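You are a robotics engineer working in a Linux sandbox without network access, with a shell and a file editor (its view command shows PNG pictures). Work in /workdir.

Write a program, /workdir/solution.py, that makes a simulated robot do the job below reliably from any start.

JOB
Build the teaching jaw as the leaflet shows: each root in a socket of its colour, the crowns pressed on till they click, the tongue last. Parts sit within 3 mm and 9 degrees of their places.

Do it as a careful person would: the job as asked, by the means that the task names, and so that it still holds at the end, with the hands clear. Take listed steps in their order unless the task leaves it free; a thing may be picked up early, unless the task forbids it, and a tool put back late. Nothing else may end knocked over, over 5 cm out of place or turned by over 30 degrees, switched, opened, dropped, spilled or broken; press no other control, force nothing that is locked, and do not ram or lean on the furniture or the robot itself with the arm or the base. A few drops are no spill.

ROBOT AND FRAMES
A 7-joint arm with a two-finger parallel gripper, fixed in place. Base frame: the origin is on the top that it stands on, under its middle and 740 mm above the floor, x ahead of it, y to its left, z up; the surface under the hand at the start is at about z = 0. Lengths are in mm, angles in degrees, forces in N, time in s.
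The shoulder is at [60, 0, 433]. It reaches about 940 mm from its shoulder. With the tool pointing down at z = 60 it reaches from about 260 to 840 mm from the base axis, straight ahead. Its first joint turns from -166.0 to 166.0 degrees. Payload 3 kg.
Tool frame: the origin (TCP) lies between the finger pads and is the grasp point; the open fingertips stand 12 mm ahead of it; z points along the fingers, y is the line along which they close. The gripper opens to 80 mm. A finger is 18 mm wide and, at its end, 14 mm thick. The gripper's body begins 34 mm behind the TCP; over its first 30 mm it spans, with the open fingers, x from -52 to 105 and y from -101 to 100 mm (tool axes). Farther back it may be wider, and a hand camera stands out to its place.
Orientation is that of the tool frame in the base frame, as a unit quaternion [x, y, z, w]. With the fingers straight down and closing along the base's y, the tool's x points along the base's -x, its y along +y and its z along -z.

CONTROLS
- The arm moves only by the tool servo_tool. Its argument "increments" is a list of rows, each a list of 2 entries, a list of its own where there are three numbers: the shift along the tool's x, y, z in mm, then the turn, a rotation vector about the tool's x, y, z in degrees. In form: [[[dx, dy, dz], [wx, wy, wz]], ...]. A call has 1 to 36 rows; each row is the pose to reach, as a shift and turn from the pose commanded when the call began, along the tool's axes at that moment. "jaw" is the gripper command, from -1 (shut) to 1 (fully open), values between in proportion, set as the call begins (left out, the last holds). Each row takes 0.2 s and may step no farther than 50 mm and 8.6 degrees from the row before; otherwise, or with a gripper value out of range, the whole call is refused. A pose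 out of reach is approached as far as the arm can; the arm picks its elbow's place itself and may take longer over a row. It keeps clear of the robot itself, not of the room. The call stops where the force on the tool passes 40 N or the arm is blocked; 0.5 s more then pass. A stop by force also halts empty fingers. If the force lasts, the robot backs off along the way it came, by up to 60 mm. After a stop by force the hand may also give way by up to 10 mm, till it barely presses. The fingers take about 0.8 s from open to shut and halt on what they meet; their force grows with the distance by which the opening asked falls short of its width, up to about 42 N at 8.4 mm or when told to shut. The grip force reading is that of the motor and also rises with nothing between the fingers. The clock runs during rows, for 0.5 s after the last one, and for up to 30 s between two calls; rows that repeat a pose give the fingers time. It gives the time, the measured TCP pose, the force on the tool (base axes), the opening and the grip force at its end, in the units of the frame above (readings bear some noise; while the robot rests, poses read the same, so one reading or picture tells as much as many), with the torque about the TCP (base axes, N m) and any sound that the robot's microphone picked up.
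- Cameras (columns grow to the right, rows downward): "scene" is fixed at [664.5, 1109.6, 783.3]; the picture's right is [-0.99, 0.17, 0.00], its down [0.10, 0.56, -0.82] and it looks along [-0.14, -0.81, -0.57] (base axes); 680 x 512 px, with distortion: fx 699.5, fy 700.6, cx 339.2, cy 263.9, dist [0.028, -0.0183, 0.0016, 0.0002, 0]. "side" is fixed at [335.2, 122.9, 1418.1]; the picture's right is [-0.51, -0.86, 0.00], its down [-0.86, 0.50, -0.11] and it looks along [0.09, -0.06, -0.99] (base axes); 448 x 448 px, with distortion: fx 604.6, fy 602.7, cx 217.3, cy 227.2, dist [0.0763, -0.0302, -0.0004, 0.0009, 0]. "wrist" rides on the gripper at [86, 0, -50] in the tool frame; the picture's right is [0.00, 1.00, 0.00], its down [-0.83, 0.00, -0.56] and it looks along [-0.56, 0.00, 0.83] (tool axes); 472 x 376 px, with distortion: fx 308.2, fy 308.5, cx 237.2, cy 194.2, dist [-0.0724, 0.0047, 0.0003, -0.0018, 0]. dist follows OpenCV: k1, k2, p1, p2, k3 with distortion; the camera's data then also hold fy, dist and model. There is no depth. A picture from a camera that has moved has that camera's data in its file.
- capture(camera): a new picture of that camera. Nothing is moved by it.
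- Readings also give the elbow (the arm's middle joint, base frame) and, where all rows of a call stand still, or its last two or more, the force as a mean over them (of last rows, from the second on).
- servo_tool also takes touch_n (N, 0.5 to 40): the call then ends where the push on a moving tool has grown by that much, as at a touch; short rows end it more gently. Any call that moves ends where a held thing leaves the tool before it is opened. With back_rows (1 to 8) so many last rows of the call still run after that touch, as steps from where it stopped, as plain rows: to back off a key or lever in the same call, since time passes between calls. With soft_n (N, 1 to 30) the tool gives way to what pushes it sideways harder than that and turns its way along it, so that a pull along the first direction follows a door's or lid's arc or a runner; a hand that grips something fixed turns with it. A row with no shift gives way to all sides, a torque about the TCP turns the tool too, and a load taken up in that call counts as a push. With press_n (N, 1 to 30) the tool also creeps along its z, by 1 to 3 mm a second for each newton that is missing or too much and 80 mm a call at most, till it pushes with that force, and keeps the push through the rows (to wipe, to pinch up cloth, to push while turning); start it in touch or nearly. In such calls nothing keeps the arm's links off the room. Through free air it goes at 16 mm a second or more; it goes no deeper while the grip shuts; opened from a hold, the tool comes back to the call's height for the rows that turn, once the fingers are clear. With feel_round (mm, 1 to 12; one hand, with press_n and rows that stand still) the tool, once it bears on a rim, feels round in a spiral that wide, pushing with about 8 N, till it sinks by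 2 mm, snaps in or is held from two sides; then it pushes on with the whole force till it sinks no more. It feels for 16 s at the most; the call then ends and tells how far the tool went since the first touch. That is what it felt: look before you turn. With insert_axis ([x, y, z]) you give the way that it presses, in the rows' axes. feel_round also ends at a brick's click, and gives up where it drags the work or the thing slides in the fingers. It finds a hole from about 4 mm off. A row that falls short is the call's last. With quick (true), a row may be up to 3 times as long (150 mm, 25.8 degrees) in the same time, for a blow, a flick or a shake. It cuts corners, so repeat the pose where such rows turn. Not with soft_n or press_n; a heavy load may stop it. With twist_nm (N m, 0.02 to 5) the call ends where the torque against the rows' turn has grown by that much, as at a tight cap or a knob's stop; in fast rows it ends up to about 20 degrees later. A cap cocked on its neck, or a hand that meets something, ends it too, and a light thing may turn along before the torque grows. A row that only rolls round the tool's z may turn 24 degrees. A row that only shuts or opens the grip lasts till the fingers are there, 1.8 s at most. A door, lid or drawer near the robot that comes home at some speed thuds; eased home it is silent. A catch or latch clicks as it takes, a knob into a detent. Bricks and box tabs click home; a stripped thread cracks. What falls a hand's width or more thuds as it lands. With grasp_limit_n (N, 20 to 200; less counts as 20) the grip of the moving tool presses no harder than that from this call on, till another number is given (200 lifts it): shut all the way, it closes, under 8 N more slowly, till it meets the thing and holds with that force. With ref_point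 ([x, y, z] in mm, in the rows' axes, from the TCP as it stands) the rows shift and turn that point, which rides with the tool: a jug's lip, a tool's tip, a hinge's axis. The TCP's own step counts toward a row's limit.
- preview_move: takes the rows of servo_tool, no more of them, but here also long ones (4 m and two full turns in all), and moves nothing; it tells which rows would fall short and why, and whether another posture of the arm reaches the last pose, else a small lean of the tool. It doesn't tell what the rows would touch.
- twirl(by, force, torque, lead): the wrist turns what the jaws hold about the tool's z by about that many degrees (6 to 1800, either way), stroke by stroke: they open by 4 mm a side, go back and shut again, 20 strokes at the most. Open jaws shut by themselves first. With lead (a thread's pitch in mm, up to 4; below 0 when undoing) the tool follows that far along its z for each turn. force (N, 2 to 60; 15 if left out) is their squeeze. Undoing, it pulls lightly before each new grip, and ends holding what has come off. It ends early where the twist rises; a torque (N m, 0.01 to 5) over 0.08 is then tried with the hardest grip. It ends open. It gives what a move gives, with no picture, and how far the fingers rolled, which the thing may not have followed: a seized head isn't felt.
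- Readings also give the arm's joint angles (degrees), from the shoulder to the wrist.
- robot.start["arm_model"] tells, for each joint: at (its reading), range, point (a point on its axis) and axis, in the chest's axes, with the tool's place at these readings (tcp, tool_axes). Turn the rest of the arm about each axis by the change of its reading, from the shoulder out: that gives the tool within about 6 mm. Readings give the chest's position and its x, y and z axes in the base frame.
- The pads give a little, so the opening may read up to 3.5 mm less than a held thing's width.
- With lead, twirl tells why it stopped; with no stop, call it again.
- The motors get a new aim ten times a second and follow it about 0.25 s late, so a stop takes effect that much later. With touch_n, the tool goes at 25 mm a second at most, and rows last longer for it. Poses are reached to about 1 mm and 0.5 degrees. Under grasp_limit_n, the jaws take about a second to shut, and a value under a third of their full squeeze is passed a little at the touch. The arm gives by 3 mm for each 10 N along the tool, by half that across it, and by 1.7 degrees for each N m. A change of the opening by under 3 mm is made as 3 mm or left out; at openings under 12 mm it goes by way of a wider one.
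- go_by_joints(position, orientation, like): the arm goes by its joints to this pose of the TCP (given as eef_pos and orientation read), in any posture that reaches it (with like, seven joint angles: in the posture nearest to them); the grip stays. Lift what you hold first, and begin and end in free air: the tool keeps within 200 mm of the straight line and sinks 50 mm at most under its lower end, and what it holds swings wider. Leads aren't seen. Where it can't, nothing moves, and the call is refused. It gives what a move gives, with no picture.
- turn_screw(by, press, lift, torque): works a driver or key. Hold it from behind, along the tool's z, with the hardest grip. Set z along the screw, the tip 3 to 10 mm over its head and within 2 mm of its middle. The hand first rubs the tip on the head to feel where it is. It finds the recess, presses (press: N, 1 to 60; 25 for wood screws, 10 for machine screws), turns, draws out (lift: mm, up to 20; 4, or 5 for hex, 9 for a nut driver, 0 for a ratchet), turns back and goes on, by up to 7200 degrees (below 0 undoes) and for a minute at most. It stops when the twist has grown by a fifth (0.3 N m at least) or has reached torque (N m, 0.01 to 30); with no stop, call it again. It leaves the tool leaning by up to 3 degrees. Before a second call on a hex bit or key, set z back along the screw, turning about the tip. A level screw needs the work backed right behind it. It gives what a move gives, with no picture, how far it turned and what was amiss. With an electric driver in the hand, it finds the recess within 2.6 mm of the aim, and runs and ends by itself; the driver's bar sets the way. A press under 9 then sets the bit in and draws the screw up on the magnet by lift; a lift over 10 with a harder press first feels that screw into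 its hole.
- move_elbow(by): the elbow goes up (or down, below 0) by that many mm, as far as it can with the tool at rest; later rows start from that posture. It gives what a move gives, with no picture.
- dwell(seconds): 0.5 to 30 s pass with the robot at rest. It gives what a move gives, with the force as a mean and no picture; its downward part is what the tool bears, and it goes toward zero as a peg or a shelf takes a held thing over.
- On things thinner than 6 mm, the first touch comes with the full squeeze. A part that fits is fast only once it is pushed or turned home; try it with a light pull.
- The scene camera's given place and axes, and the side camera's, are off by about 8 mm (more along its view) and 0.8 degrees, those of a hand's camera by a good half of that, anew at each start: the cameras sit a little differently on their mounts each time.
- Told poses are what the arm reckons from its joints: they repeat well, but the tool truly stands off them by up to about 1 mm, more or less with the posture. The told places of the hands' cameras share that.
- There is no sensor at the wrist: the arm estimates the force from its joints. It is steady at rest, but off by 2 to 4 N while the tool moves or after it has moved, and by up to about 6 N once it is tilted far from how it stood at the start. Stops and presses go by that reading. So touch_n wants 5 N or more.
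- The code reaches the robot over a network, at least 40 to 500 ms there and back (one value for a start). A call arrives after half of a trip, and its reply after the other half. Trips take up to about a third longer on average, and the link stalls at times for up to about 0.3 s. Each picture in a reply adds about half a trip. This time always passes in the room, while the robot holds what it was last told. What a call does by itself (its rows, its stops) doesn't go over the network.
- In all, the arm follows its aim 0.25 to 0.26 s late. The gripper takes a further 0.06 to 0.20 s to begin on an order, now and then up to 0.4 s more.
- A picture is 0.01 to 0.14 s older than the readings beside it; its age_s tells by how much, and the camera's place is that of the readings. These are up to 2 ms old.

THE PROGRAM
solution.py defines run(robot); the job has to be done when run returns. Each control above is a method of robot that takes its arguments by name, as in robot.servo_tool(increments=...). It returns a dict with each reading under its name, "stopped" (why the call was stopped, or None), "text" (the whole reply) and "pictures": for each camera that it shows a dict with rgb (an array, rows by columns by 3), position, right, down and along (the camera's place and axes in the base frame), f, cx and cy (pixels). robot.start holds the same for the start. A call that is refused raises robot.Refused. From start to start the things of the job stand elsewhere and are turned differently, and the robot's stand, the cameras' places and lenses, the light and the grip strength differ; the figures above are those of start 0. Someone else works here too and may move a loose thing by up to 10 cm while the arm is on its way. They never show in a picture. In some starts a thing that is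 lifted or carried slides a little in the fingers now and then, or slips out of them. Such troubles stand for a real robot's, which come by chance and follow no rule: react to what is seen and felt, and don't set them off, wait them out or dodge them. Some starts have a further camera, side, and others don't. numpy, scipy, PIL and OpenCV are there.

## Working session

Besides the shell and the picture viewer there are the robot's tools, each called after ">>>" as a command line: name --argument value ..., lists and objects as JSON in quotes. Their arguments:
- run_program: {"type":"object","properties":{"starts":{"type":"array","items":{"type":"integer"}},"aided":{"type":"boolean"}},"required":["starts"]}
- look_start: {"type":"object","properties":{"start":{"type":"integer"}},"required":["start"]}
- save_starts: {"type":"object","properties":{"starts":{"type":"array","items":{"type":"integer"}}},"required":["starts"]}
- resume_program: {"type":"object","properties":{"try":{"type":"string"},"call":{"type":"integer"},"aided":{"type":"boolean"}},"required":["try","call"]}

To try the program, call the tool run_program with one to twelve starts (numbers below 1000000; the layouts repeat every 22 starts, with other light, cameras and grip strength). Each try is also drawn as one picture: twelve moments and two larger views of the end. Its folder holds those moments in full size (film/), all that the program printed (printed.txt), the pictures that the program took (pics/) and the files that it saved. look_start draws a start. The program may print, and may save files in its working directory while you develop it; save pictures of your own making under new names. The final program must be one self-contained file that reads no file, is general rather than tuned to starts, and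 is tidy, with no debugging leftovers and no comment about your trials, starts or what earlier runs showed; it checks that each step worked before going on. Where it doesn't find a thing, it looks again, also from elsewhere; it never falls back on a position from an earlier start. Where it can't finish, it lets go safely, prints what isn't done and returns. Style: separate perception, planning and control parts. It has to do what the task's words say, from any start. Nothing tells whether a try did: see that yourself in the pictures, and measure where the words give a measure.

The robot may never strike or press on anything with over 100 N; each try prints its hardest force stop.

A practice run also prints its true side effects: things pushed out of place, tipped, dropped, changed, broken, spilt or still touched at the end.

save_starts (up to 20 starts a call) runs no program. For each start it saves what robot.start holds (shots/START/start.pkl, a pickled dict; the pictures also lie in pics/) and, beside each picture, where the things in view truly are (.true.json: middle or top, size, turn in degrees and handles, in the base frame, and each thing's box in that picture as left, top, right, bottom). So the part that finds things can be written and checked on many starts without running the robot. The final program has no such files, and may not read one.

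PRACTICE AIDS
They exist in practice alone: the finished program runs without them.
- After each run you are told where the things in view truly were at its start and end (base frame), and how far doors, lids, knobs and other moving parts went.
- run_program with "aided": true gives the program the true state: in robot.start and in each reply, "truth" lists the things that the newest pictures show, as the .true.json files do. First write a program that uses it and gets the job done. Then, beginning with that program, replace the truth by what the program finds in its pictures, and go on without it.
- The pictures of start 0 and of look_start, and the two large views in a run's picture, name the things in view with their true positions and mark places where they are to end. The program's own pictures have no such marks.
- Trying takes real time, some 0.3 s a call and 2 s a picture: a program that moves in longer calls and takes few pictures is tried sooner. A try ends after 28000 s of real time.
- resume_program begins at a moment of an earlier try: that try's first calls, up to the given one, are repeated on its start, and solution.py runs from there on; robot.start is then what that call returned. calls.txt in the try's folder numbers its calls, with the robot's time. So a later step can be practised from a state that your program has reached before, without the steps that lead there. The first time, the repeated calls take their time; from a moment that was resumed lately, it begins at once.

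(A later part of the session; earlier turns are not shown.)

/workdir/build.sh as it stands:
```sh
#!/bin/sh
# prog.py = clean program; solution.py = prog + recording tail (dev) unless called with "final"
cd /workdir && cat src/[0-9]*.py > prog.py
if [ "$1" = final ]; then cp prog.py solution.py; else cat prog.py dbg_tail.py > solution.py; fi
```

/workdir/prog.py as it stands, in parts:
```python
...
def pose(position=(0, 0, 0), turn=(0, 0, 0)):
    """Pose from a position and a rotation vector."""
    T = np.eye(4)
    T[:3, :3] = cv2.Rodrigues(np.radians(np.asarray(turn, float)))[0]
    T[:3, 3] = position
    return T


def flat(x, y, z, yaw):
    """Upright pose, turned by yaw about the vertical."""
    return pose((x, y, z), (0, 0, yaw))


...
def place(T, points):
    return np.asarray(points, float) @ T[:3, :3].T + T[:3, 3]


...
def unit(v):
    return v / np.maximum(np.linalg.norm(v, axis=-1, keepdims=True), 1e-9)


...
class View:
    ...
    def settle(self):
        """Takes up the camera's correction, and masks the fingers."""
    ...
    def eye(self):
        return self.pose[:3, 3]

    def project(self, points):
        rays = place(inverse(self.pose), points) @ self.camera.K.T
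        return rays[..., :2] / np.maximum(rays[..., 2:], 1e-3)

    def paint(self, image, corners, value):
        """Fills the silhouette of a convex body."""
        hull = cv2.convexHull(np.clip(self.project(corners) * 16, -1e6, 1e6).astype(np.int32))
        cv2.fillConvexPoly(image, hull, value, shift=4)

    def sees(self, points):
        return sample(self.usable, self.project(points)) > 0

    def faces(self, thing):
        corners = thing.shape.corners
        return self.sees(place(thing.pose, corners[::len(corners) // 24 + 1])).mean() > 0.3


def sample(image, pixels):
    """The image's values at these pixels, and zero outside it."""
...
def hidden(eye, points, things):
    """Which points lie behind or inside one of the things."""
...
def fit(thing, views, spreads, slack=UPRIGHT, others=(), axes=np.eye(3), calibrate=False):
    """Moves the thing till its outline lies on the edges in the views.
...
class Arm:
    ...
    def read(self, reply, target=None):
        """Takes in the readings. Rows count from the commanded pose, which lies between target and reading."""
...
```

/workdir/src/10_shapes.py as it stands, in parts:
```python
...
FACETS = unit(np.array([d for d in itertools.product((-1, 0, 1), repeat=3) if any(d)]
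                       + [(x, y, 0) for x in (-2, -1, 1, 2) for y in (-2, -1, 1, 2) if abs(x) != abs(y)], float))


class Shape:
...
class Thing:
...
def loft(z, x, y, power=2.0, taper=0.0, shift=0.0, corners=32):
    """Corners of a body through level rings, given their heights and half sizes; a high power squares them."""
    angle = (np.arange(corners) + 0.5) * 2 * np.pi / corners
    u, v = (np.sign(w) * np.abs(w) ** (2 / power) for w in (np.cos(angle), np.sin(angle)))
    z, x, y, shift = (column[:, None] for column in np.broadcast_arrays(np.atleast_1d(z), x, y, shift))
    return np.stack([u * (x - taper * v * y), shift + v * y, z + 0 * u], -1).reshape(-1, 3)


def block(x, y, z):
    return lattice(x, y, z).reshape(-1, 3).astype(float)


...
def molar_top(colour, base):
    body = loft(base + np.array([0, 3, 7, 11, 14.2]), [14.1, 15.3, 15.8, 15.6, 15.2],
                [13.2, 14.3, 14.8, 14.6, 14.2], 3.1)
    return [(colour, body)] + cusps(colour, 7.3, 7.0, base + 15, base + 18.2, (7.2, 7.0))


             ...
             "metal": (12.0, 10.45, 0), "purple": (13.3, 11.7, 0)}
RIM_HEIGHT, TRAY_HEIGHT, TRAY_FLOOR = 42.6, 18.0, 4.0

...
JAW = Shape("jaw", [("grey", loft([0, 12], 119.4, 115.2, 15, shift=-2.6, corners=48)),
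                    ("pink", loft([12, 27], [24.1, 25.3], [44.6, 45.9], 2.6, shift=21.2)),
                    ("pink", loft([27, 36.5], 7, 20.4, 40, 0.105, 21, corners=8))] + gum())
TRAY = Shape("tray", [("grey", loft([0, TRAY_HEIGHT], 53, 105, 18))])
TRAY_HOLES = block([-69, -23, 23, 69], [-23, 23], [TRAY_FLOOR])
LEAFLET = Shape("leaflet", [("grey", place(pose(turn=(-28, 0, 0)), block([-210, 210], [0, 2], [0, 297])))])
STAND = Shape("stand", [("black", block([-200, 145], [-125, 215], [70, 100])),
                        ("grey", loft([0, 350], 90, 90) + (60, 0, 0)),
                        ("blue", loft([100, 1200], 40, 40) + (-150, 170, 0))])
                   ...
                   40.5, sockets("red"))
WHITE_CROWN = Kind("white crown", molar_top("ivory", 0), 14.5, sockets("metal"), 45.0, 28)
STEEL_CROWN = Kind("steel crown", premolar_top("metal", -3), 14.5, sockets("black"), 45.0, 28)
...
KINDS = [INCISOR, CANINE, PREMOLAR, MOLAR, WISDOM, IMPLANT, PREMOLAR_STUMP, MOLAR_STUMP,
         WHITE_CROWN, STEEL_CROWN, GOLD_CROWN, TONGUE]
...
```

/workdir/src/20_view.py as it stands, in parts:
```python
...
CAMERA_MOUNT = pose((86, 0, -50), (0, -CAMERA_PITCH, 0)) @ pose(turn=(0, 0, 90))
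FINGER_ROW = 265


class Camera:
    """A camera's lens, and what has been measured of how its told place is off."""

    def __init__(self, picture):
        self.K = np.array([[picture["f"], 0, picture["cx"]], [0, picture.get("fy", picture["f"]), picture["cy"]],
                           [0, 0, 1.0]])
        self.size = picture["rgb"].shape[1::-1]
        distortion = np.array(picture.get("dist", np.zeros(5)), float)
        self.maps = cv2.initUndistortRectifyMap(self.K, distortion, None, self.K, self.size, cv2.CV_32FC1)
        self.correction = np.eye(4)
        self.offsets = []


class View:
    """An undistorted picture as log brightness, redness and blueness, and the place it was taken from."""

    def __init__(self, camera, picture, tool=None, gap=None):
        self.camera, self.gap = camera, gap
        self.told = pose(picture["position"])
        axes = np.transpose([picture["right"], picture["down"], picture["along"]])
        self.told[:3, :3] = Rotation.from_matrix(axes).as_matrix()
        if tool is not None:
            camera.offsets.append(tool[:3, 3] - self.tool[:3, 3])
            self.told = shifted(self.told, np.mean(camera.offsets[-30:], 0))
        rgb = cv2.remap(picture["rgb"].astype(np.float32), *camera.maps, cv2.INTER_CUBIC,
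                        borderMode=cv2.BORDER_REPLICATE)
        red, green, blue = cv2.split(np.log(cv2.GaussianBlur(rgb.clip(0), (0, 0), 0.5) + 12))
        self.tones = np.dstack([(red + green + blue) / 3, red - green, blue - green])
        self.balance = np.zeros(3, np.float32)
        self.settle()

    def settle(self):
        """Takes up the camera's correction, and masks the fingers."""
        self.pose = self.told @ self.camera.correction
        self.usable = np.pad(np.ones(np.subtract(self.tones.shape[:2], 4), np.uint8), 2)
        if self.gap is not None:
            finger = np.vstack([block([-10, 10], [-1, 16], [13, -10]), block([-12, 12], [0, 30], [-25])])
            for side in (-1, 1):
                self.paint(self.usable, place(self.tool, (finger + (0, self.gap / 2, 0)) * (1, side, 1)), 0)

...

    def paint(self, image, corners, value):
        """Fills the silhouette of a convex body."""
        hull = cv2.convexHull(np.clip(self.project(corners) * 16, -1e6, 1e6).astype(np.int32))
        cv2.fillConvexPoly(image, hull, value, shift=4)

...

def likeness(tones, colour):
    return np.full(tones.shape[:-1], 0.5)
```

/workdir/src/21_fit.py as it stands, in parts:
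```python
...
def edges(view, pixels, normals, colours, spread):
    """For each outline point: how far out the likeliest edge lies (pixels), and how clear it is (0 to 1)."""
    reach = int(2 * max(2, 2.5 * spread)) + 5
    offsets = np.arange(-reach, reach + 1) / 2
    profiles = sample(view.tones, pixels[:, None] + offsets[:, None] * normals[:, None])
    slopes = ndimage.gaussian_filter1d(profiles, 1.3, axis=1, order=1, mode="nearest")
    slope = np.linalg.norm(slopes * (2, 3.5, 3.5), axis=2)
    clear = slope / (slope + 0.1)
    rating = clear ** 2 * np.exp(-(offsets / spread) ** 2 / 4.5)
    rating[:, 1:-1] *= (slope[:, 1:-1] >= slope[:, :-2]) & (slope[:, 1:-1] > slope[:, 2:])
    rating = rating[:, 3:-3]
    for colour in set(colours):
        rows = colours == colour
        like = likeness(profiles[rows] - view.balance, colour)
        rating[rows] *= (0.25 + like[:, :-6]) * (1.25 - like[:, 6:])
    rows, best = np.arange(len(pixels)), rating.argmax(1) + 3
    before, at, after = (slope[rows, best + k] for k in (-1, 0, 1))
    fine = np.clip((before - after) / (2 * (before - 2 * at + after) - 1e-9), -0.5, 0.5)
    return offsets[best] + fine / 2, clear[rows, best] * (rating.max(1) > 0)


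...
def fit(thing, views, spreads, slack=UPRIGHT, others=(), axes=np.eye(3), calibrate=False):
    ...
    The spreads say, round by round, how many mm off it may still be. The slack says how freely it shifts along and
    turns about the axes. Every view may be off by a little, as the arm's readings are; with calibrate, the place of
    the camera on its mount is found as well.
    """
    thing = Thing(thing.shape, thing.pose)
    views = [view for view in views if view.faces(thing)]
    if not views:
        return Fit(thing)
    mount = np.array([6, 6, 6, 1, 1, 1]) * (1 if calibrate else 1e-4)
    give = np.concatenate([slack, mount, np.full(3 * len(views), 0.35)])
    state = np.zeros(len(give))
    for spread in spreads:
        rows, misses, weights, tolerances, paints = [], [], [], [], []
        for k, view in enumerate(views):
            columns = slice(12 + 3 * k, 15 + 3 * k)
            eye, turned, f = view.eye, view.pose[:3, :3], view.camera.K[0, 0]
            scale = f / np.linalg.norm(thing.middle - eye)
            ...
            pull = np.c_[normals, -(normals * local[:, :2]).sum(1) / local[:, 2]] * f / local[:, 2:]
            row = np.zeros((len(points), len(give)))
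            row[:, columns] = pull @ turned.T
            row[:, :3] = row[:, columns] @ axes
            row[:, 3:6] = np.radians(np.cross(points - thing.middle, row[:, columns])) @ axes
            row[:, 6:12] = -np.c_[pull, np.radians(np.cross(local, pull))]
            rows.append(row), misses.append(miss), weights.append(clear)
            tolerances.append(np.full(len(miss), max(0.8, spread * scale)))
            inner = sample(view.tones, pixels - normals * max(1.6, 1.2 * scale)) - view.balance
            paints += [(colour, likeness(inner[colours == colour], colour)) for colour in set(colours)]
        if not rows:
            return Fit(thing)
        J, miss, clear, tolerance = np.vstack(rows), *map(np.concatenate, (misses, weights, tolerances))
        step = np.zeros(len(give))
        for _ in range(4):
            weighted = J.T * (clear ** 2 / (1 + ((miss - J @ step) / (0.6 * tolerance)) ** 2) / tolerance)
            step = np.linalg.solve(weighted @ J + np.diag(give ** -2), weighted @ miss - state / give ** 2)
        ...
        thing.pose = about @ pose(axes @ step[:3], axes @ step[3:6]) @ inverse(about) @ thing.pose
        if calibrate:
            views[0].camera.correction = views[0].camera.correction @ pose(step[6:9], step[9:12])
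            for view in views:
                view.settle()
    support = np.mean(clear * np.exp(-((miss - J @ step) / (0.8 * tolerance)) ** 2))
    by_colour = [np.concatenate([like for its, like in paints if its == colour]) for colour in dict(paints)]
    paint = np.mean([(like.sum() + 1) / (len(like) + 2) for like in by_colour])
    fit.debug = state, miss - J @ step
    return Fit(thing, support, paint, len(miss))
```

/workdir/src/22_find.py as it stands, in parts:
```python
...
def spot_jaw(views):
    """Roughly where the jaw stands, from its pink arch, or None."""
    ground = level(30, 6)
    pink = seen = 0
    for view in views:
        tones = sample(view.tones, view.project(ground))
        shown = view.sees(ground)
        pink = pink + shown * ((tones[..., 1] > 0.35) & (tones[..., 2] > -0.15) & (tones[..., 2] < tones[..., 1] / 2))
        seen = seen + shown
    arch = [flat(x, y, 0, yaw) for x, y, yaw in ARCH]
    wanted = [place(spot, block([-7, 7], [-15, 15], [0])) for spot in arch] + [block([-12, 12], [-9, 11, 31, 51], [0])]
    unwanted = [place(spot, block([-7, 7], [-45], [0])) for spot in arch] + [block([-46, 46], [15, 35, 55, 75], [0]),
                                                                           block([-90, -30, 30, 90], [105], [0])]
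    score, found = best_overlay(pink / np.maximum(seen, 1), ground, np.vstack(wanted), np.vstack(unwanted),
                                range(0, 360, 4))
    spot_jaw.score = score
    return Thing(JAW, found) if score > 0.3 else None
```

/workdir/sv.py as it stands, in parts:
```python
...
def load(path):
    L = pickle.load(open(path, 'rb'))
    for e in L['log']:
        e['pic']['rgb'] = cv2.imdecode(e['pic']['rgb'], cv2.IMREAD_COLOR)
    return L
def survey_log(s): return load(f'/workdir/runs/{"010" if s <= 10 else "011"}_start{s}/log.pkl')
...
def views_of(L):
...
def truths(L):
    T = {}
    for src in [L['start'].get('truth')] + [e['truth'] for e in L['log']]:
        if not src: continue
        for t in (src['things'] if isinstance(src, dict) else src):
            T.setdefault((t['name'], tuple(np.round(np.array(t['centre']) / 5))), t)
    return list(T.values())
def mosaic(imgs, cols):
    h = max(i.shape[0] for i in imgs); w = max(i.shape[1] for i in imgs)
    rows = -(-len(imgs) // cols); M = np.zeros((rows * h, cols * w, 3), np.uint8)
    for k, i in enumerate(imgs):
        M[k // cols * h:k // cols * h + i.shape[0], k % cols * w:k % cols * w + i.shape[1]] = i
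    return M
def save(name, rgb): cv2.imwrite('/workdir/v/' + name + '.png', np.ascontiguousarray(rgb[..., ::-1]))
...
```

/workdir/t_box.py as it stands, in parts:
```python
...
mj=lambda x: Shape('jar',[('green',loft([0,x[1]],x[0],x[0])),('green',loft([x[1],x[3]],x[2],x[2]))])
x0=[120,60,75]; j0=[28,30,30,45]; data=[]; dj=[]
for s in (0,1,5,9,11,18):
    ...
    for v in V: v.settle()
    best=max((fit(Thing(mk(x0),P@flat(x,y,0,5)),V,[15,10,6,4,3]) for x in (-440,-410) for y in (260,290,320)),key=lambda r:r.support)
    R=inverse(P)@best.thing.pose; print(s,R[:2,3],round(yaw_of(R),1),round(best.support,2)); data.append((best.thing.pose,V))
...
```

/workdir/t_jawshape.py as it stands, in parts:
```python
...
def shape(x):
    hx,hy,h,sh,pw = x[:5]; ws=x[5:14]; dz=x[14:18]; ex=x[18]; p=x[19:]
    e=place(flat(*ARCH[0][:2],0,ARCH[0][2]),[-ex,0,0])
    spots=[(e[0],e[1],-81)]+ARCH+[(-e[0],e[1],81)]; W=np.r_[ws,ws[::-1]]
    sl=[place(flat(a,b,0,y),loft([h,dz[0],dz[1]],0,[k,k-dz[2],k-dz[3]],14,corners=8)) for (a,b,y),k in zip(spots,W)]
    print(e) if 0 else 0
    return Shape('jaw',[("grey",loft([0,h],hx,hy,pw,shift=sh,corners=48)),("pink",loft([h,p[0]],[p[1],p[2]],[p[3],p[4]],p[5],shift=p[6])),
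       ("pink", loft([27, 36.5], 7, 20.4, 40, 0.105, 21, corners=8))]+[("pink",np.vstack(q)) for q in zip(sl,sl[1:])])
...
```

View /workdir/v/a.png

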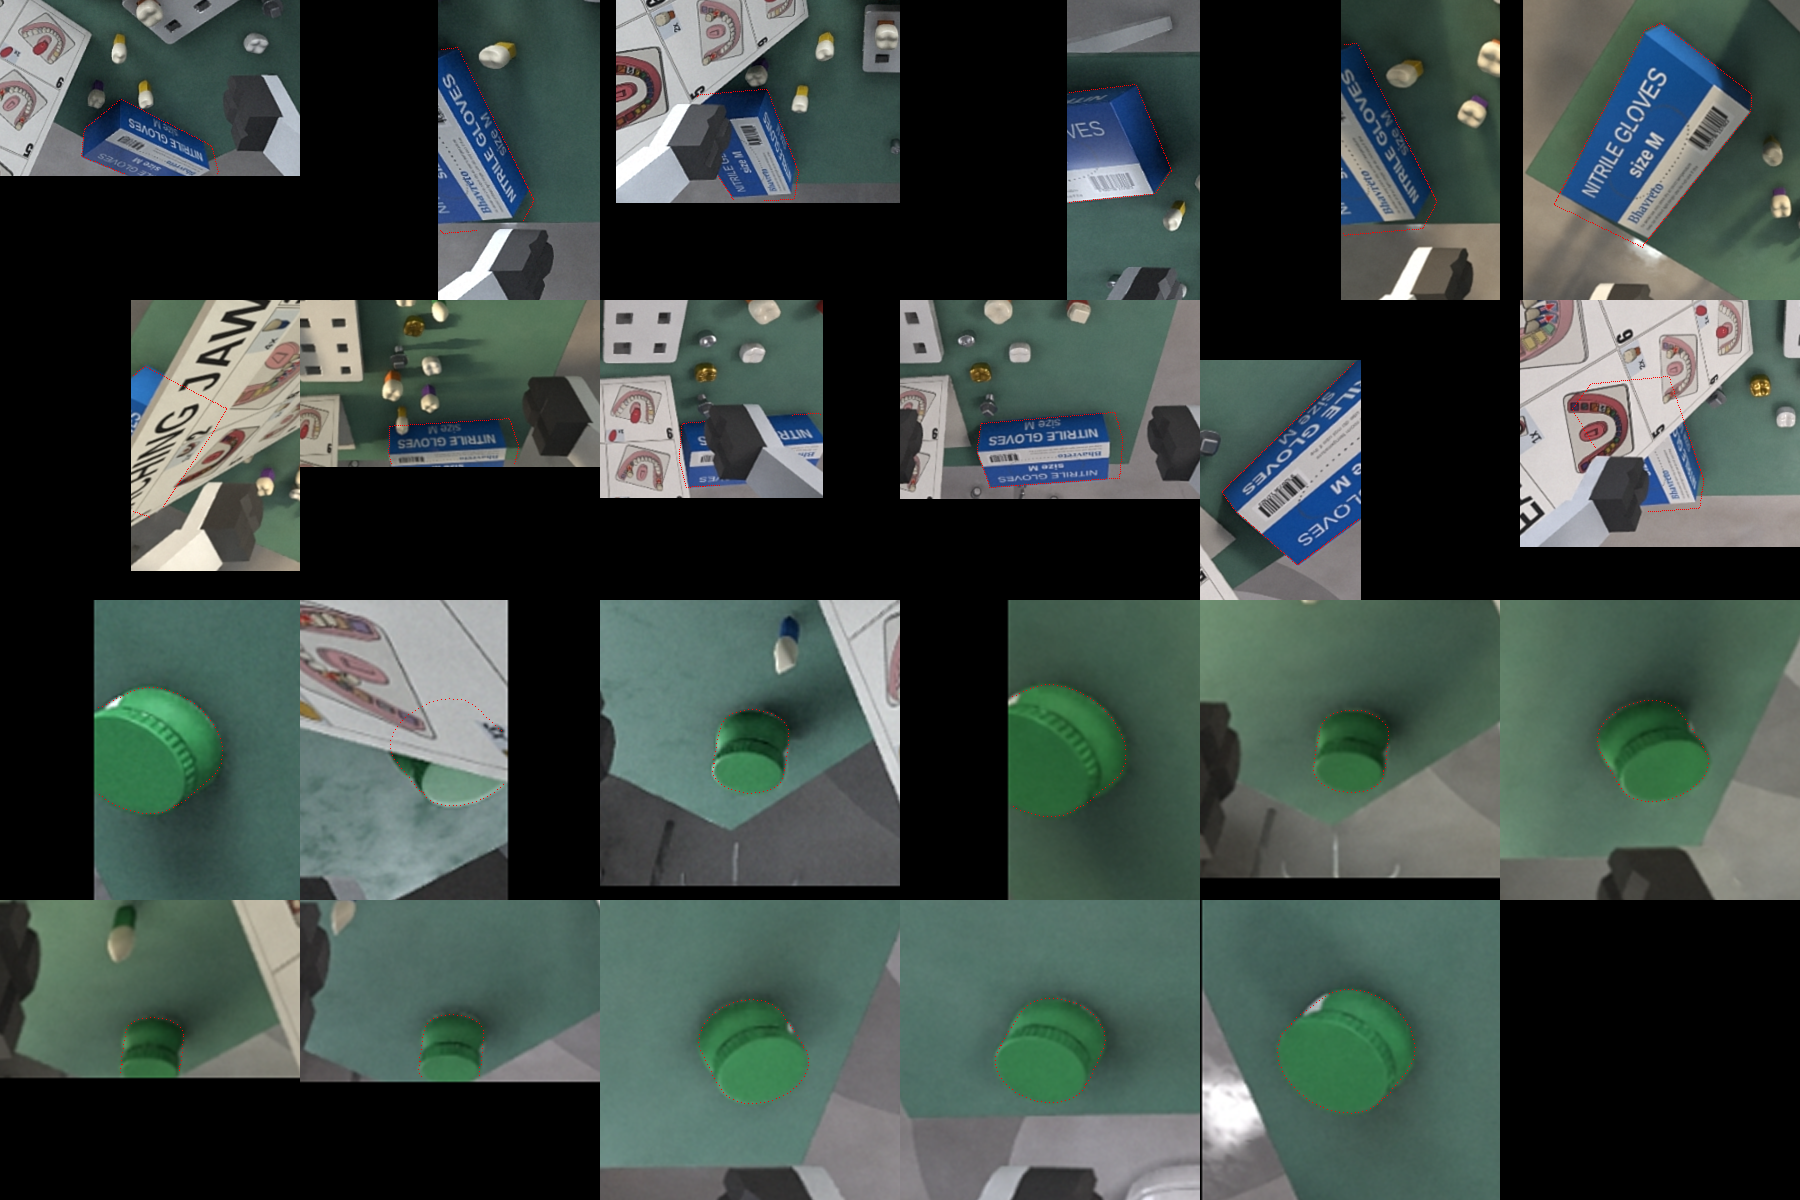

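```bash
cd /workdir && sed -i 's/x0=\[120,60,75\]/x0=[109,58,55]/; s/for x in (-440,-410)/for x in (-425,-400)/' t_box.py && OMP_NUM_THREADS=1 python3 t_box.py 2>/dev/null | grep -v jar | tail -8
python3 - <<'EOF'
p='/workdir/src/10_shapes.py'; s=open(p).read()
a=s.index('TRAY = Shape'); b=s.index('STAND = Shape')
s=s[:a]+'''TRAY = Shape("tray", [("grey", loft([0, TRAY_HEIGHT], 54.7, 106.3, 20, corners=48))])
TRAY_HOLES = block([-27, 27], [-78, -26, 26, 78], [TRAY_FLOOR])
LEAFLET = Shape("leaflet", [("grey", place(pose((0, 0, 1), (-30, 0, 0)), block([-211, 211], [0, 2], [0, 298]))),
                            ("grey", block([-211, 211], [0, 193], [0, 3]))])
GLOVE_BOX = Shape("glove box", [("blue", block([-110, 110], [-58, 58], [0, 55]))])
JAR = Shape("jar", [("green", loft([0, 41], 31, 31))])
'''+s[b:]
s=s.replace('42.6, 18.0, 4.0','42.6, 16.0, 4.0')
open(p,'w').write(s)
EOF
./build.sh
cat > t_col.py <<'EOF'
from sv import *
cal=pickle.load(open('cal0.pkl','rb'))
K={'model '+k.name:k for k in KINDS}
D={}; W={}
def masks(v,t,others):
    out=[]
    for j,(c,p) in enumerate(zip(t.shape.colours,t.shape.pieces)):
        m=np.zeros(v.usable.shape,np.uint8); v.paint(m,place(t.pose,p),1); out.append(m)
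    return out
for s in range(22):
    L=survey_log(s); V=views_of(L); P,c=cal[s]; V[0].camera.correction=c
    for v in V: v.settle()
    jaw=Thing(JAW,P); d={}
    leaf=max((fit(Thing(LEAFLET,P@flat(x,y,0,0)),V,[15,10,6,4,2],others=[jaw]) for x in (-60,-20,20,60) for y in (150,180)),key=lambda r:r.support).thing
    trays=[max((fit(Thing(TRAY,P@flat(side*x,y,0,0)),V,[10,6,4,2,1.5,1],others=[jaw,leaf]) for x in (195,220) for y in (-60,-30,10)),key=lambda r:r.support).thing for side in (-1,1)]
    fx=[jaw,leaf,Thing(STAND,np.eye(4))]+trays
    parts=[]
    for t in truths(L):
        if t['name'] in K and t['tilt']<5:
            k=K[t['name']]; r=fit(Thing(k,flat(*t['centre'][:2],t['foot_top_z'][0],t['yaw'])),V,[1.5,1,1],others=fx); parts.append(r.thing)
    W[s]=dict(jaw=P,leaf=leaf.pose,trays=[t.pose for t in trays],parts=[(p.shape.name,p.pose) for p in parts])
    def add(n,v,pts,oth):
        ok=v.sees(pts); pts=pts[ok]
        if len(pts): pts=pts[~hidden(v.eye,pts,oth)]
        if len(pts): d.setdefault(n,[]).append(sample(v.tones,v.project(pts)))
    rng=np.random.default_rng(s)
    for v in V:
        add('table',v,place(P,np.c_[rng.uniform(-430,430,400),rng.uniform(-270,230,400),np.zeros(400)]),fx+parts)
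        add('plate',v,place(P,np.c_[rng.uniform(-110,110,100),rng.uniform(-110,105,100),np.full(100,12.3)]),fx+parts)
        add('pink',v,place(P,np.c_[rng.uniform(-15,15,30),rng.uniform(-10,50,30),np.full(30,37)]),fx+parts)
        for t in trays: add('tray',v,place(t.pose,np.c_[rng.choice([-47,0,47],40),rng.uniform(-100,100,40),np.full(40,16.3)]),fx+parts)
        for p in parts:
            if not v.faces(p) or np.linalg.norm(p.middle-v.eye)>520: continue
            M=masks(v,p,fx); cols=p.shape.colours
            for c in set(cols):
                m=np.max([M[j] for j in range(len(M)) if cols[j]==c],0)
                if c!='ivory' and 'ivory' in cols: m=m&~np.max([M[j] for j in range(len(M)) if cols[j]=='ivory'],0).astype(bool)
                m=cv2.erode(m.astype(np.uint8),np.ones((3,3)))&v.usable
                y,x=np.nonzero(m)
                if not len(x): continue
                ray=np.c_[x,y,np.ones(len(x))]@np.linalg.inv(v.camera.K).T@v.pose[:3,:3].T
                pts=v.eye+unit(ray)*(np.linalg.norm(p.middle-v.eye)-5)
                ok=~hidden(v.eye,pts,fx+[q for q in parts if q is not p])
                if p.pose[2,3]>2 and c!='ivory': continue
                d.setdefault(c,[]).append(v.tones[y[ok],x[ok]])
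    D[s]={k:np.vstack(x) for k,x in d.items()}
    print(s,{k:np.median(D[s][k],0).astype(float).round(2).tolist() for k in ('table','tray','pink','ivory')})
pickle.dump(D,open('col.pkl','wb')); pickle.dump(W,open('world0.pkl','wb'))
EOF
OMP_NUM_THREADS=1 python3 t_col.py 2>&1 | tail -22; python3 -c "import matplotlib" 
```

```text
11 [-399.65  327.49] 3.7 0.56
18 [-416.91  336.52] 1.8 0.48
[109.87  57.68  55.68]
[30.23 32.44 30.14 42.22]
[109.98  57.57  55.81]
[30.88 31.99 30.18 41.31]
[109.98  57.53  55.86]
[31.2  31.33 30.16 41.03]
0 {'table': [4.3, -0.29, -0.06], 'tray': [4.99, -0.03, 0.03], 'pink': [4.54, 0.56, 0.11], 'ivory': [4.87, 0.0, -0.07]}
1 {'table': [4.5, -0.24, -0.19], 'tray': [5.29, 0.05, -0.11], 'pink': [4.81, 0.64, -0.03], 'ivory': [5.07, 0.05, -0.18]}
2 {'table': [4.83, -0.25, -0.12], 'tray': [5.46, 0.01, -0.02], 'pink': [4.95, 0.61, 0.05], 'ivory': [5.4, 0.04, -0.13]}
3 {'table': [4.73, -0.23, -0.16], 'tray': [5.33, 0.02, -0.05], 'pink': [4.77, 0.58, 0.0], 'ivory': [5.33, 0.05, -0.16]}
4 {'table': [4.34, -0.26, -0.09], 'tray': [5.11, 0.0, -0.0], 'pink': [4.64, 0.53, 0.06], 'ivory': [5.03, 0.04, -0.11]}
5 {'table': [4.64, -0.24, -0.09], 'tray': [5.27, 0.02, 0.01], 'pink': [4.74, 0.59, 0.09], 'ivory': [5.19, 0.04, -0.1]}
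6 {'table': [4.39, -0.29, -0.09], 'tray': [5.13, -0.03, 0.0], 'pink': [4.7, 0.55, 0.08], 'ivory': [4.99, 0.0, -0.1]}
7 {'table': [4.71, -0.25, -0.11], 'tray': [5.33, 0.0, -0.01], 'pink': [4.82, 0.58, 0.07], 'ivory': [5.24, 0.03, -0.11]}
8 {'table': [4.4, -0.24, -0.12], 'tray': [5.08, 0.02, -0.02], 'pink': [4.66, 0.55, 0.04], 'ivory': [5.04, 0.06, -0.12]}
9 {'table': [4.73, -0.26, -0.12], 'tray': [5.34, 0.01, -0.03], 'pink': [4.79, 0.54, 0.04], 'ivory': [5.28, 0.04, -0.13]}
10 {'table': [4.54, -0.27, -0.09], 'tray': [5.14, -0.02, 0.0], 'pink': [4.71, 0.52, 0.07], 'ivory': [5.11, 0.02, -0.1]}
11 {'table': [4.65, -0.25, -0.1], 'tray': [5.29, 0.01, -0.0], 'pink': [4.81, 0.58, 0.07], 'ivory': [5.22, 0.04, -0.1]}
12 {'table': [4.59, -0.24, -0.13], 'tray': [5.18, 0.02, -0.03], 'pink': [4.69, 0.59, 0.05], 'ivory': [5.16, 0.04, -0.13]}
13 {'table': [4.64, -0.2, -0.18], 'tray': [5.2, 0.06, -0.07], 'pink': [4.68, 0.64, -0.01], 'ivory': [5.18, 0.09, -0.18]}
14 {'table': [4.68, -0.24, -0.15], 'tray': [5.25, 0.01, -0.05], 'pink': [4.78, 0.52, 0.01], 'ivory': [5.17, 0.05, -0.15]}
15 {'table': [4.5, -0.24, -0.11], 'tray': [5.13, 0.01, -0.02], 'pink': [4.67, 0.6, 0.04], 'ivory': [5.07, 0.05, -0.13]}
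16 {'table': [4.38, -0.22, -0.13], 'tray': [5.04, 0.04, -0.04], 'pink': [4.55, 0.61, 0.03], 'ivory': [4.98, 0.07, -0.14]}
17 {'table': [4.52, -0.24, -0.1], 'tray': [5.29, 0.05, -0.03], 'pink': [4.87, 0.67, 0.03], 'ivory': [5.05, 0.04, -0.1]}
18 {'table': [4.47, -0.19, -0.16], 'tray': [5.03, 0.06, -0.04], 'pink': [4.85, 0.69, -0.03], 'ivory': [5.1, 0.1, -0.17]}
19 {'table': [4.29, -0.25, -0.14], 'tray': [5.0, 0.01, -0.05], 'pink': [4.61, 0.61, 0.02], 'ivory': [4.9, 0.04, -0.16]}
20 {'table': [4.69, -0.28, -0.12], 'tray': [5.26, -0.02, -0.02], 'pink': [4.81, 0.54, 0.04], 'ivory': [5.24, 0.01, -0.12]}
21 {'table': [4.46, -0.23, -0.1], 'tray': [4.98, 0.03, -0.01], 'pink': [4.56, 0.6, 0.06], 'ivory': [4.96, 0.06, -0.12]}Traceback (most recent call last):
  File "<string>", line 1, in <module>
    import matplotlib
ModuleNotFoundError: No module named 'matplotlib'
```

```bash
cd /workdir
cat > t_col2.py <<'EOF'
from sv import *
D=pickle.load(open('col.pkl','rb'))
REF=np.array([4.55,-.26,-.10])
A={}
for s,d in D.items():
    b=np.median(d['table'],0)-REF
    for k,x in d.items(): A.setdefault(k,[]).append(x-b)
A={k:np.vstack(x) for k,x in A.items()}
C=dict(table=(0,140,110),plate=(120,120,120),tray=(200,200,200),pink=(255,130,150),ivory=(255,255,170),blue=(50,90,255),green=(0,255,0),yellow=(255,220,0),orange=(255,130,0),purple=(190,60,255),red=(255,0,0),black=(90,70,50),metal=(0,255,255))
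rng=np.random.default_rng(0)
def plot(i,j,ri,rj):
    im=np.zeros((800,800,3),np.uint8)
    for g in np.arange(-2,7,.5):
        x=int((g-ri[0])/(ri[1]-ri[0])*800); y=int(800-(g-rj[0])/(rj[1]-rj[0])*800)
        cv2.line(im,(x,0),(x,800),(50,50,50)); cv2.line(im,(0,y),(800,y),(50,50,50)); cv2.putText(im,str(g),(x,790),0,.4,(255,255,255)); cv2.putText(im,str(g),(0,y),0,.4,(255,255,255))
    for rep in range(10):
      for k,c in C.items():
        p=A[k][rng.integers(len(A[k]),size=300)]
        x=((p[:,i]-ri[0])/(ri[1]-ri[0])*800).astype(int).clip(0,799); y=(800-(p[:,j]-rj[0])/(rj[1]-rj[0])*800).astype(int).clip(0,799); im[y,x]=c
    return im
save('a',np.hstack([plot(1,2,(-1.2,1.3),(-1.3,1.2)),plot(1,0,(-1.2,1.3),(2.6,6))]))
for k,x in A.items(): print(k,len(x),np.median(x,0),np.percentile(x,[5,95],axis=0).T.round(2).tolist())
EOF
OMP_NUM_THREADS=1 python3 t_col2.py
```

```text
table 39109 [ 4.55 -0.26 -0.1 ] [[4.11, 4.88], [-0.3, -0.04], [-0.14, -0.04]]
plate 8529 [ 4.94  0.05 -0.01] [[4.33, 5.33], [0.01, 0.29], [-0.04, 0.03]]
pink 6782 [4.72 0.58 0.06] [[4.25, 5.09], [0.22, 0.7], [0.0, 0.1]]
tray 15030 [ 5.19 -0.   -0.  ] [[4.92, 5.4], [-0.02, 0.04], [-0.04, 0.01]]
ivory 493187 [ 5.12  0.03 -0.11] [[4.75, 5.53], [-0.03, 0.07], [-0.15, -0.06]]
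green 10124 [ 4.06 -0.65 -0.42] [[3.65, 4.7], [-0.76, -0.32], [-0.52, -0.28]]
yellow 15429 [ 4.29  0.14 -0.87] [[3.9, 4.8], [0.04, 0.2], [-1.18, -0.46]]
metal 43465 [ 4.52 -0.03  0.01] [[4.08, 5.08], [-0.13, 0.0], [-0.04, 0.05]]
red 7081 [ 3.96  0.72 -0.13] [[3.62, 4.45], [0.37, 1.0], [-0.2, -0.08]]
blue 13760 [ 4.03 -0.48  0.39] [[3.64, 4.76], [-0.62, -0.16], [0.16, 0.5]]
orange 13549 [ 4.28  0.39 -0.46] [[3.84, 4.9], [0.09, 0.57], [-0.77, -0.17]]
black 4220 [ 3.56 -0.12 -0.07] [[3.19, 4.17], [-0.25, 0.03], [-0.15, 0.01]]
purple 6178 [4.09 0.17 0.47] [[3.75, 4.54], [-0.0, 0.33], [0.16, 0.61]]
```

View /workdir/v/a.png

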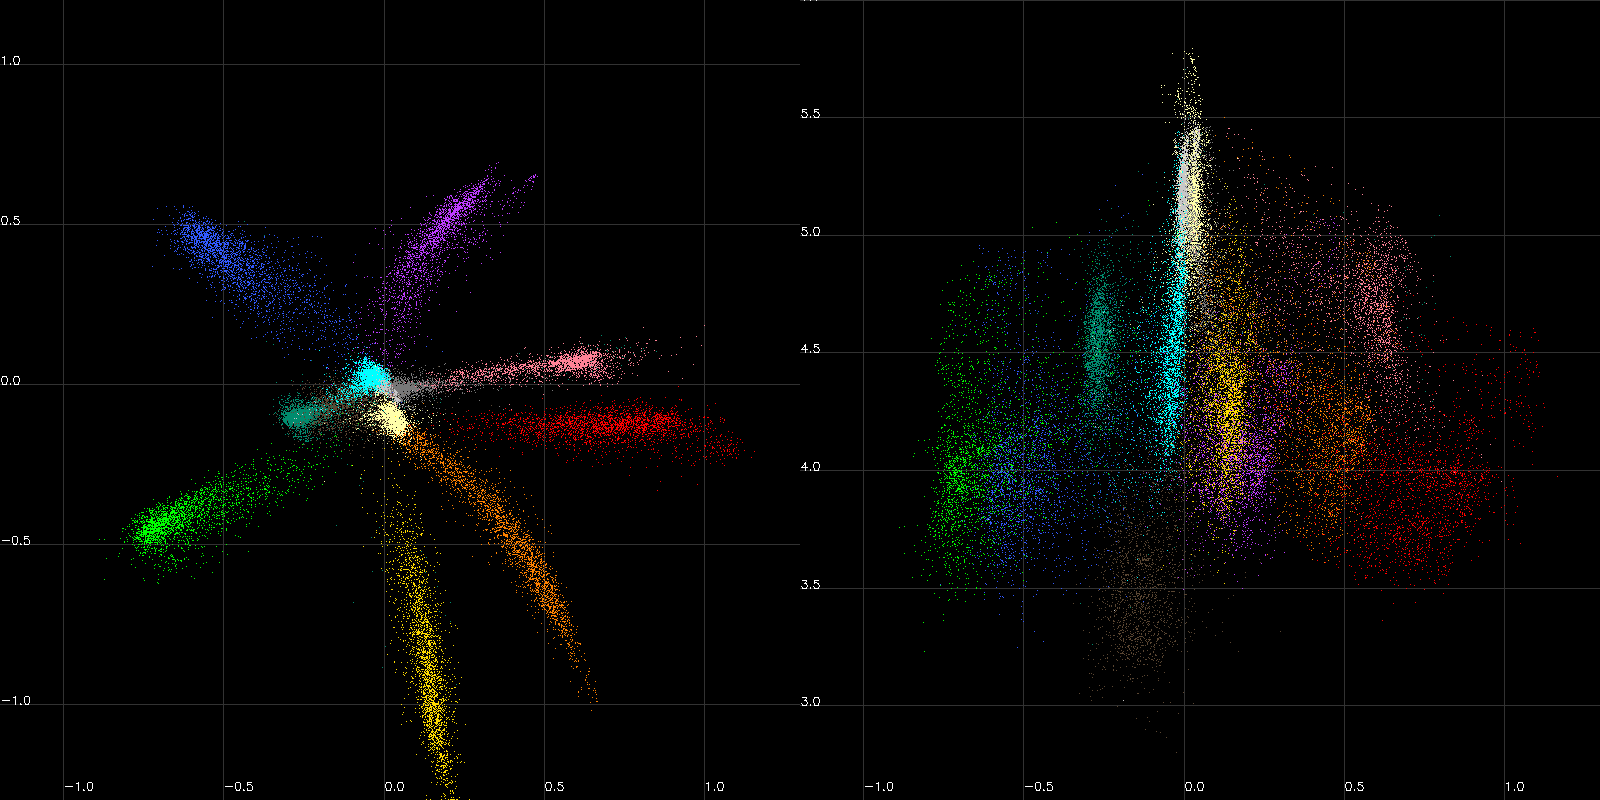

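```bash
cd /workdir && python3 - <<'EOF'
p='src/20_view.py'; s=open(p).read()
s=s[:s.index('def likeness')].rstrip()+'\n\n'
s=s.replace('''FINGER_ROW = 265
''','''FINGER_ROW = 265

# Tones are log brightness, redness and blueness, balanced so that the table has TABLE_TONE. A colour runs from a pale
# to a full (redness, blueness), within a tolerance, and between two brightnesses.
TABLE_TONE = np.array([4.55, -0.26, -0.10], np.float32)
PALETTE = {"table": ((-0.19, -0.08), (-0.30, -0.12), 0.05, (0, 9)),
           "grey": ((-0.01, 0.01), (0.09, -0.01), 0.04, (4.1, 9)),
           "white": ((-0.02, 0.01), (0.03, -0.03), 0.04, (4.7, 9)),
           "metal": ((-0.08, -0.01), (-0.01, 0.03), 0.04, (3.5, 5.3)),
           "black": ((-0.16, -0.07), (0.02, -0.02), 0.06, (0, 3.9)),
           "ivory": ((0.00, -0.10), (0.09, -0.16), 0.035, (4.3, 9)),
           "gold": ((0.10, -0.40), (0.30, -1.20), 0.12, (0, 9)),
           "yellow": ((0.07, -0.42), (0.20, -1.30), 0.08, (0, 9)),
           "orange": ((0.28, -0.30), (0.68, -0.90), 0.08, (0, 9)),
           "red": ((0.40, -0.12), (1.15, -0.17), 0.06, (0, 9)),
           "pink": ((0.35, 0.03), (0.80, 0.09), 0.055, (0, 9)),
           "purple": ((0.06, 0.24), (0.42, 0.70), 0.08, (0, 9)),
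           "blue": ((-0.25, 0.20), (-0.70, 0.55), 0.09, (0, 9)),
           "green": ((-0.48, -0.31), (-0.82, -0.52), 0.08, (0, 9))}


def likeness(tones, colour):
    """How well balanced tones match a colour, from 0 to 1."""
    pale, full, tolerance, (darkest, brightest) = PALETTE[colour]
    run = np.subtract(full, pale, dtype=np.float32)
    offset = tones[..., 1:] - np.float32(pale)
    offset -= (offset @ run / (run @ run)).clip(0, 1)[..., None] * run
    beyond = tones[..., 0] - tones[..., 0].clip(darkest, brightest)
    return np.exp(-((offset[..., 0] ** 2 + offset[..., 1] ** 2) / tolerance ** 2 + (beyond / 0.15) ** 2) / 2)
''')
s=s.replace('''        self.correction = np.eye(4)
        self.offsets = []
''','''        self.correction = np.eye(4)
        self.offsets = []
        self.cast = np.zeros(3, np.float32)

    def balance(self, views):
        """Measures the colour cast on the table, which fills most of the views."""
        tones = np.vstack([view.raw[::4, ::4].reshape(-1, 3) for view in views])
        for reach in (0.16, 0.1, 0.08):
            table = np.linalg.norm((tones - self.cast - TABLE_TONE)[:, 1:], axis=1) < reach
            if table.mean() > 0.02:
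                self.cast = np.median(tones[table], 0) - TABLE_TONE
''')
s=s.replace('''        self.tones = np.dstack([(red + green + blue) / 3, red - green, blue - green])
        self.balance = np.zeros(3, np.float32)
''','''        self.raw = np.dstack([(red + green + blue) / 3, red - green, blue - green])
''')
s=s.replace('''        self.pose = self.told @ self.camera.correction
        self.usable = np.pad(np.ones(np.subtract(self.tones.shape[:2], 4), np.uint8), 2)
''','''        self.pose = self.told @ self.camera.correction
        self.usable = np.pad(np.ones(np.subtract(self.raw.shape[:2], 4), np.uint8), 2)
''')
s=s.replace('''    def paint(self, image''','''    def tones(self, pixels):
        return sample(self.raw, pixels) - self.camera.cast

    def paint(self, image''')
open(p,'w').write(s)
p='src/21_fit.py'; s=open(p).read()
s=s.replace('sample(view.tones, pixels[:, None] + offsets[:, None] * normals[:, None])','view.tones(pixels[:, None] + offsets[:, None] * normals[:, None])')
s=s.replace('profiles[rows] - view.balance','profiles[rows]')
s=s.replace('sample(view.tones, pixels - normals * max(1.6, 1.2 * scale)) - view.balance','view.tones(pixels - normals * max(1.6, 1.2 * scale))')
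s=s.replace('    fit.debug = state, miss - J @ step\n','')
s=s.replace('mount = np.array([6, 6, 6, 1, 1, 1])','mount = np.array([4, 4, 8, 0.6, 0.6, 0.6])')
open(p,'w').write(s)
p='src/10_shapes.py'; s=open(p).read()
s=s.replace('''                       + [(x, y, 0) for x in (-2, -1, 1, 2) for y in (-2, -1, 1, 2) if abs(x) != abs(y)], float))''','''                       + [(x, y, 0) for x in (-2, -1, 1, 2) for y in (-2, -1, 1, 2) if abs(x) != abs(y)]
                       + [(0, -3 ** 0.5, 1), (0, 3 ** 0.5, -1)], float))''')
s=s.replace('molar_top("ivory", 0), 14.5','molar_top("white", 0), 14.5')
s=s.replace('block([-110, 110], [-58, 58], [0, 55])','block([-110, 110], [-57.5, 57.5], [0, 56])')
open(p,'w').write(s)
EOF
sed -i 's/sample(view.tones, view.project(ground))/view.tones(view.project(ground))/' src/22_find.py; ./build.sh
cat > t_exp.py <<'EOF'
from sv import *
W=pickle.load(open('world0.pkl','rb')); cal=pickle.load(open('cal0.pkl','rb'))
for s in (0,1,9,18):
    L=survey_log(s); V=views_of(L); V[0].camera.correction=cal[s][1]; V[0].camera.balance(V)
    for v in V: v.settle()
    G=place(W[s]['jaw'],block(np.arange(-450,450,15),np.arange(-300,300,15),[0])); A=[]
    for v in V:
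        t=v.tones(v.project(G)); ok=v.sees(G)&(likeness(t,'table')>.5); t[~ok]=np.nan; A.append(t)
    A=np.array(A); print(s,V[0].camera.cast,np.nanmedian(A-np.nanmedian(A,0),1)[:,0])
    if s in (1,18):
        ims=[]
        for v in V[1:13:3]:
            t=v.raw-v.camera.cast; names=list(PALETTE); Lk=np.array([likeness(t,c) for c in names])
            C=np.array([(0,70,60),(120,120,120),(255,255,255),(0,255,255),(60,40,20),(255,255,170),(200,160,0),(255,220,0),(255,130,0),(255,0,0),(255,130,150),(190,60,255),(50,90,255),(0,255,0)])
            ims+=[v.rgb,(C[Lk.argmax(0)]*Lk.max(0)[...,None]).astype(np.uint8)]
        globals().setdefault('ALL',[]).extend(ims)
save('a',mosaic(ALL,4))
EOF
OMP_NUM_THREADS=1 python3 t_exp.py 2>/dev/null
```

```text
0 [-0.24 -0.05  0.04] [-0.05 -0.05 -0.04  0.03 -0.01 -0.04  0.07  0.   -0.05  0.09  0.14  0.    0.09 -0.06  0.09  0.02  0.04 -0.05]
1 [ 0.    0.01 -0.09] [ 0.12 -0.02  0.04  0.04 -0.02  0.   -0.03 -0.04 -0.02 -0.01  0.04  0.11  0.02 -0.05  0.02 -0.09  0.12  0.01]
9 [ 0.24 -0.01 -0.02] [-0.08 -0.01 -0.11 -0.03  0.1   0.04  0.03  0.01  0.01  0.08  0.   -0.05  0.01  0.03  0.   -0.04  0.02 -0.08]
18 [-0.09  0.06 -0.05] [ 0.02  0.    0.   -0.03  0.   -0.04 -0.07  0.   -0.02 -0.05 -0.01  0.    0.    0.05  0.04  0.07 -0.04  0.09]
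```

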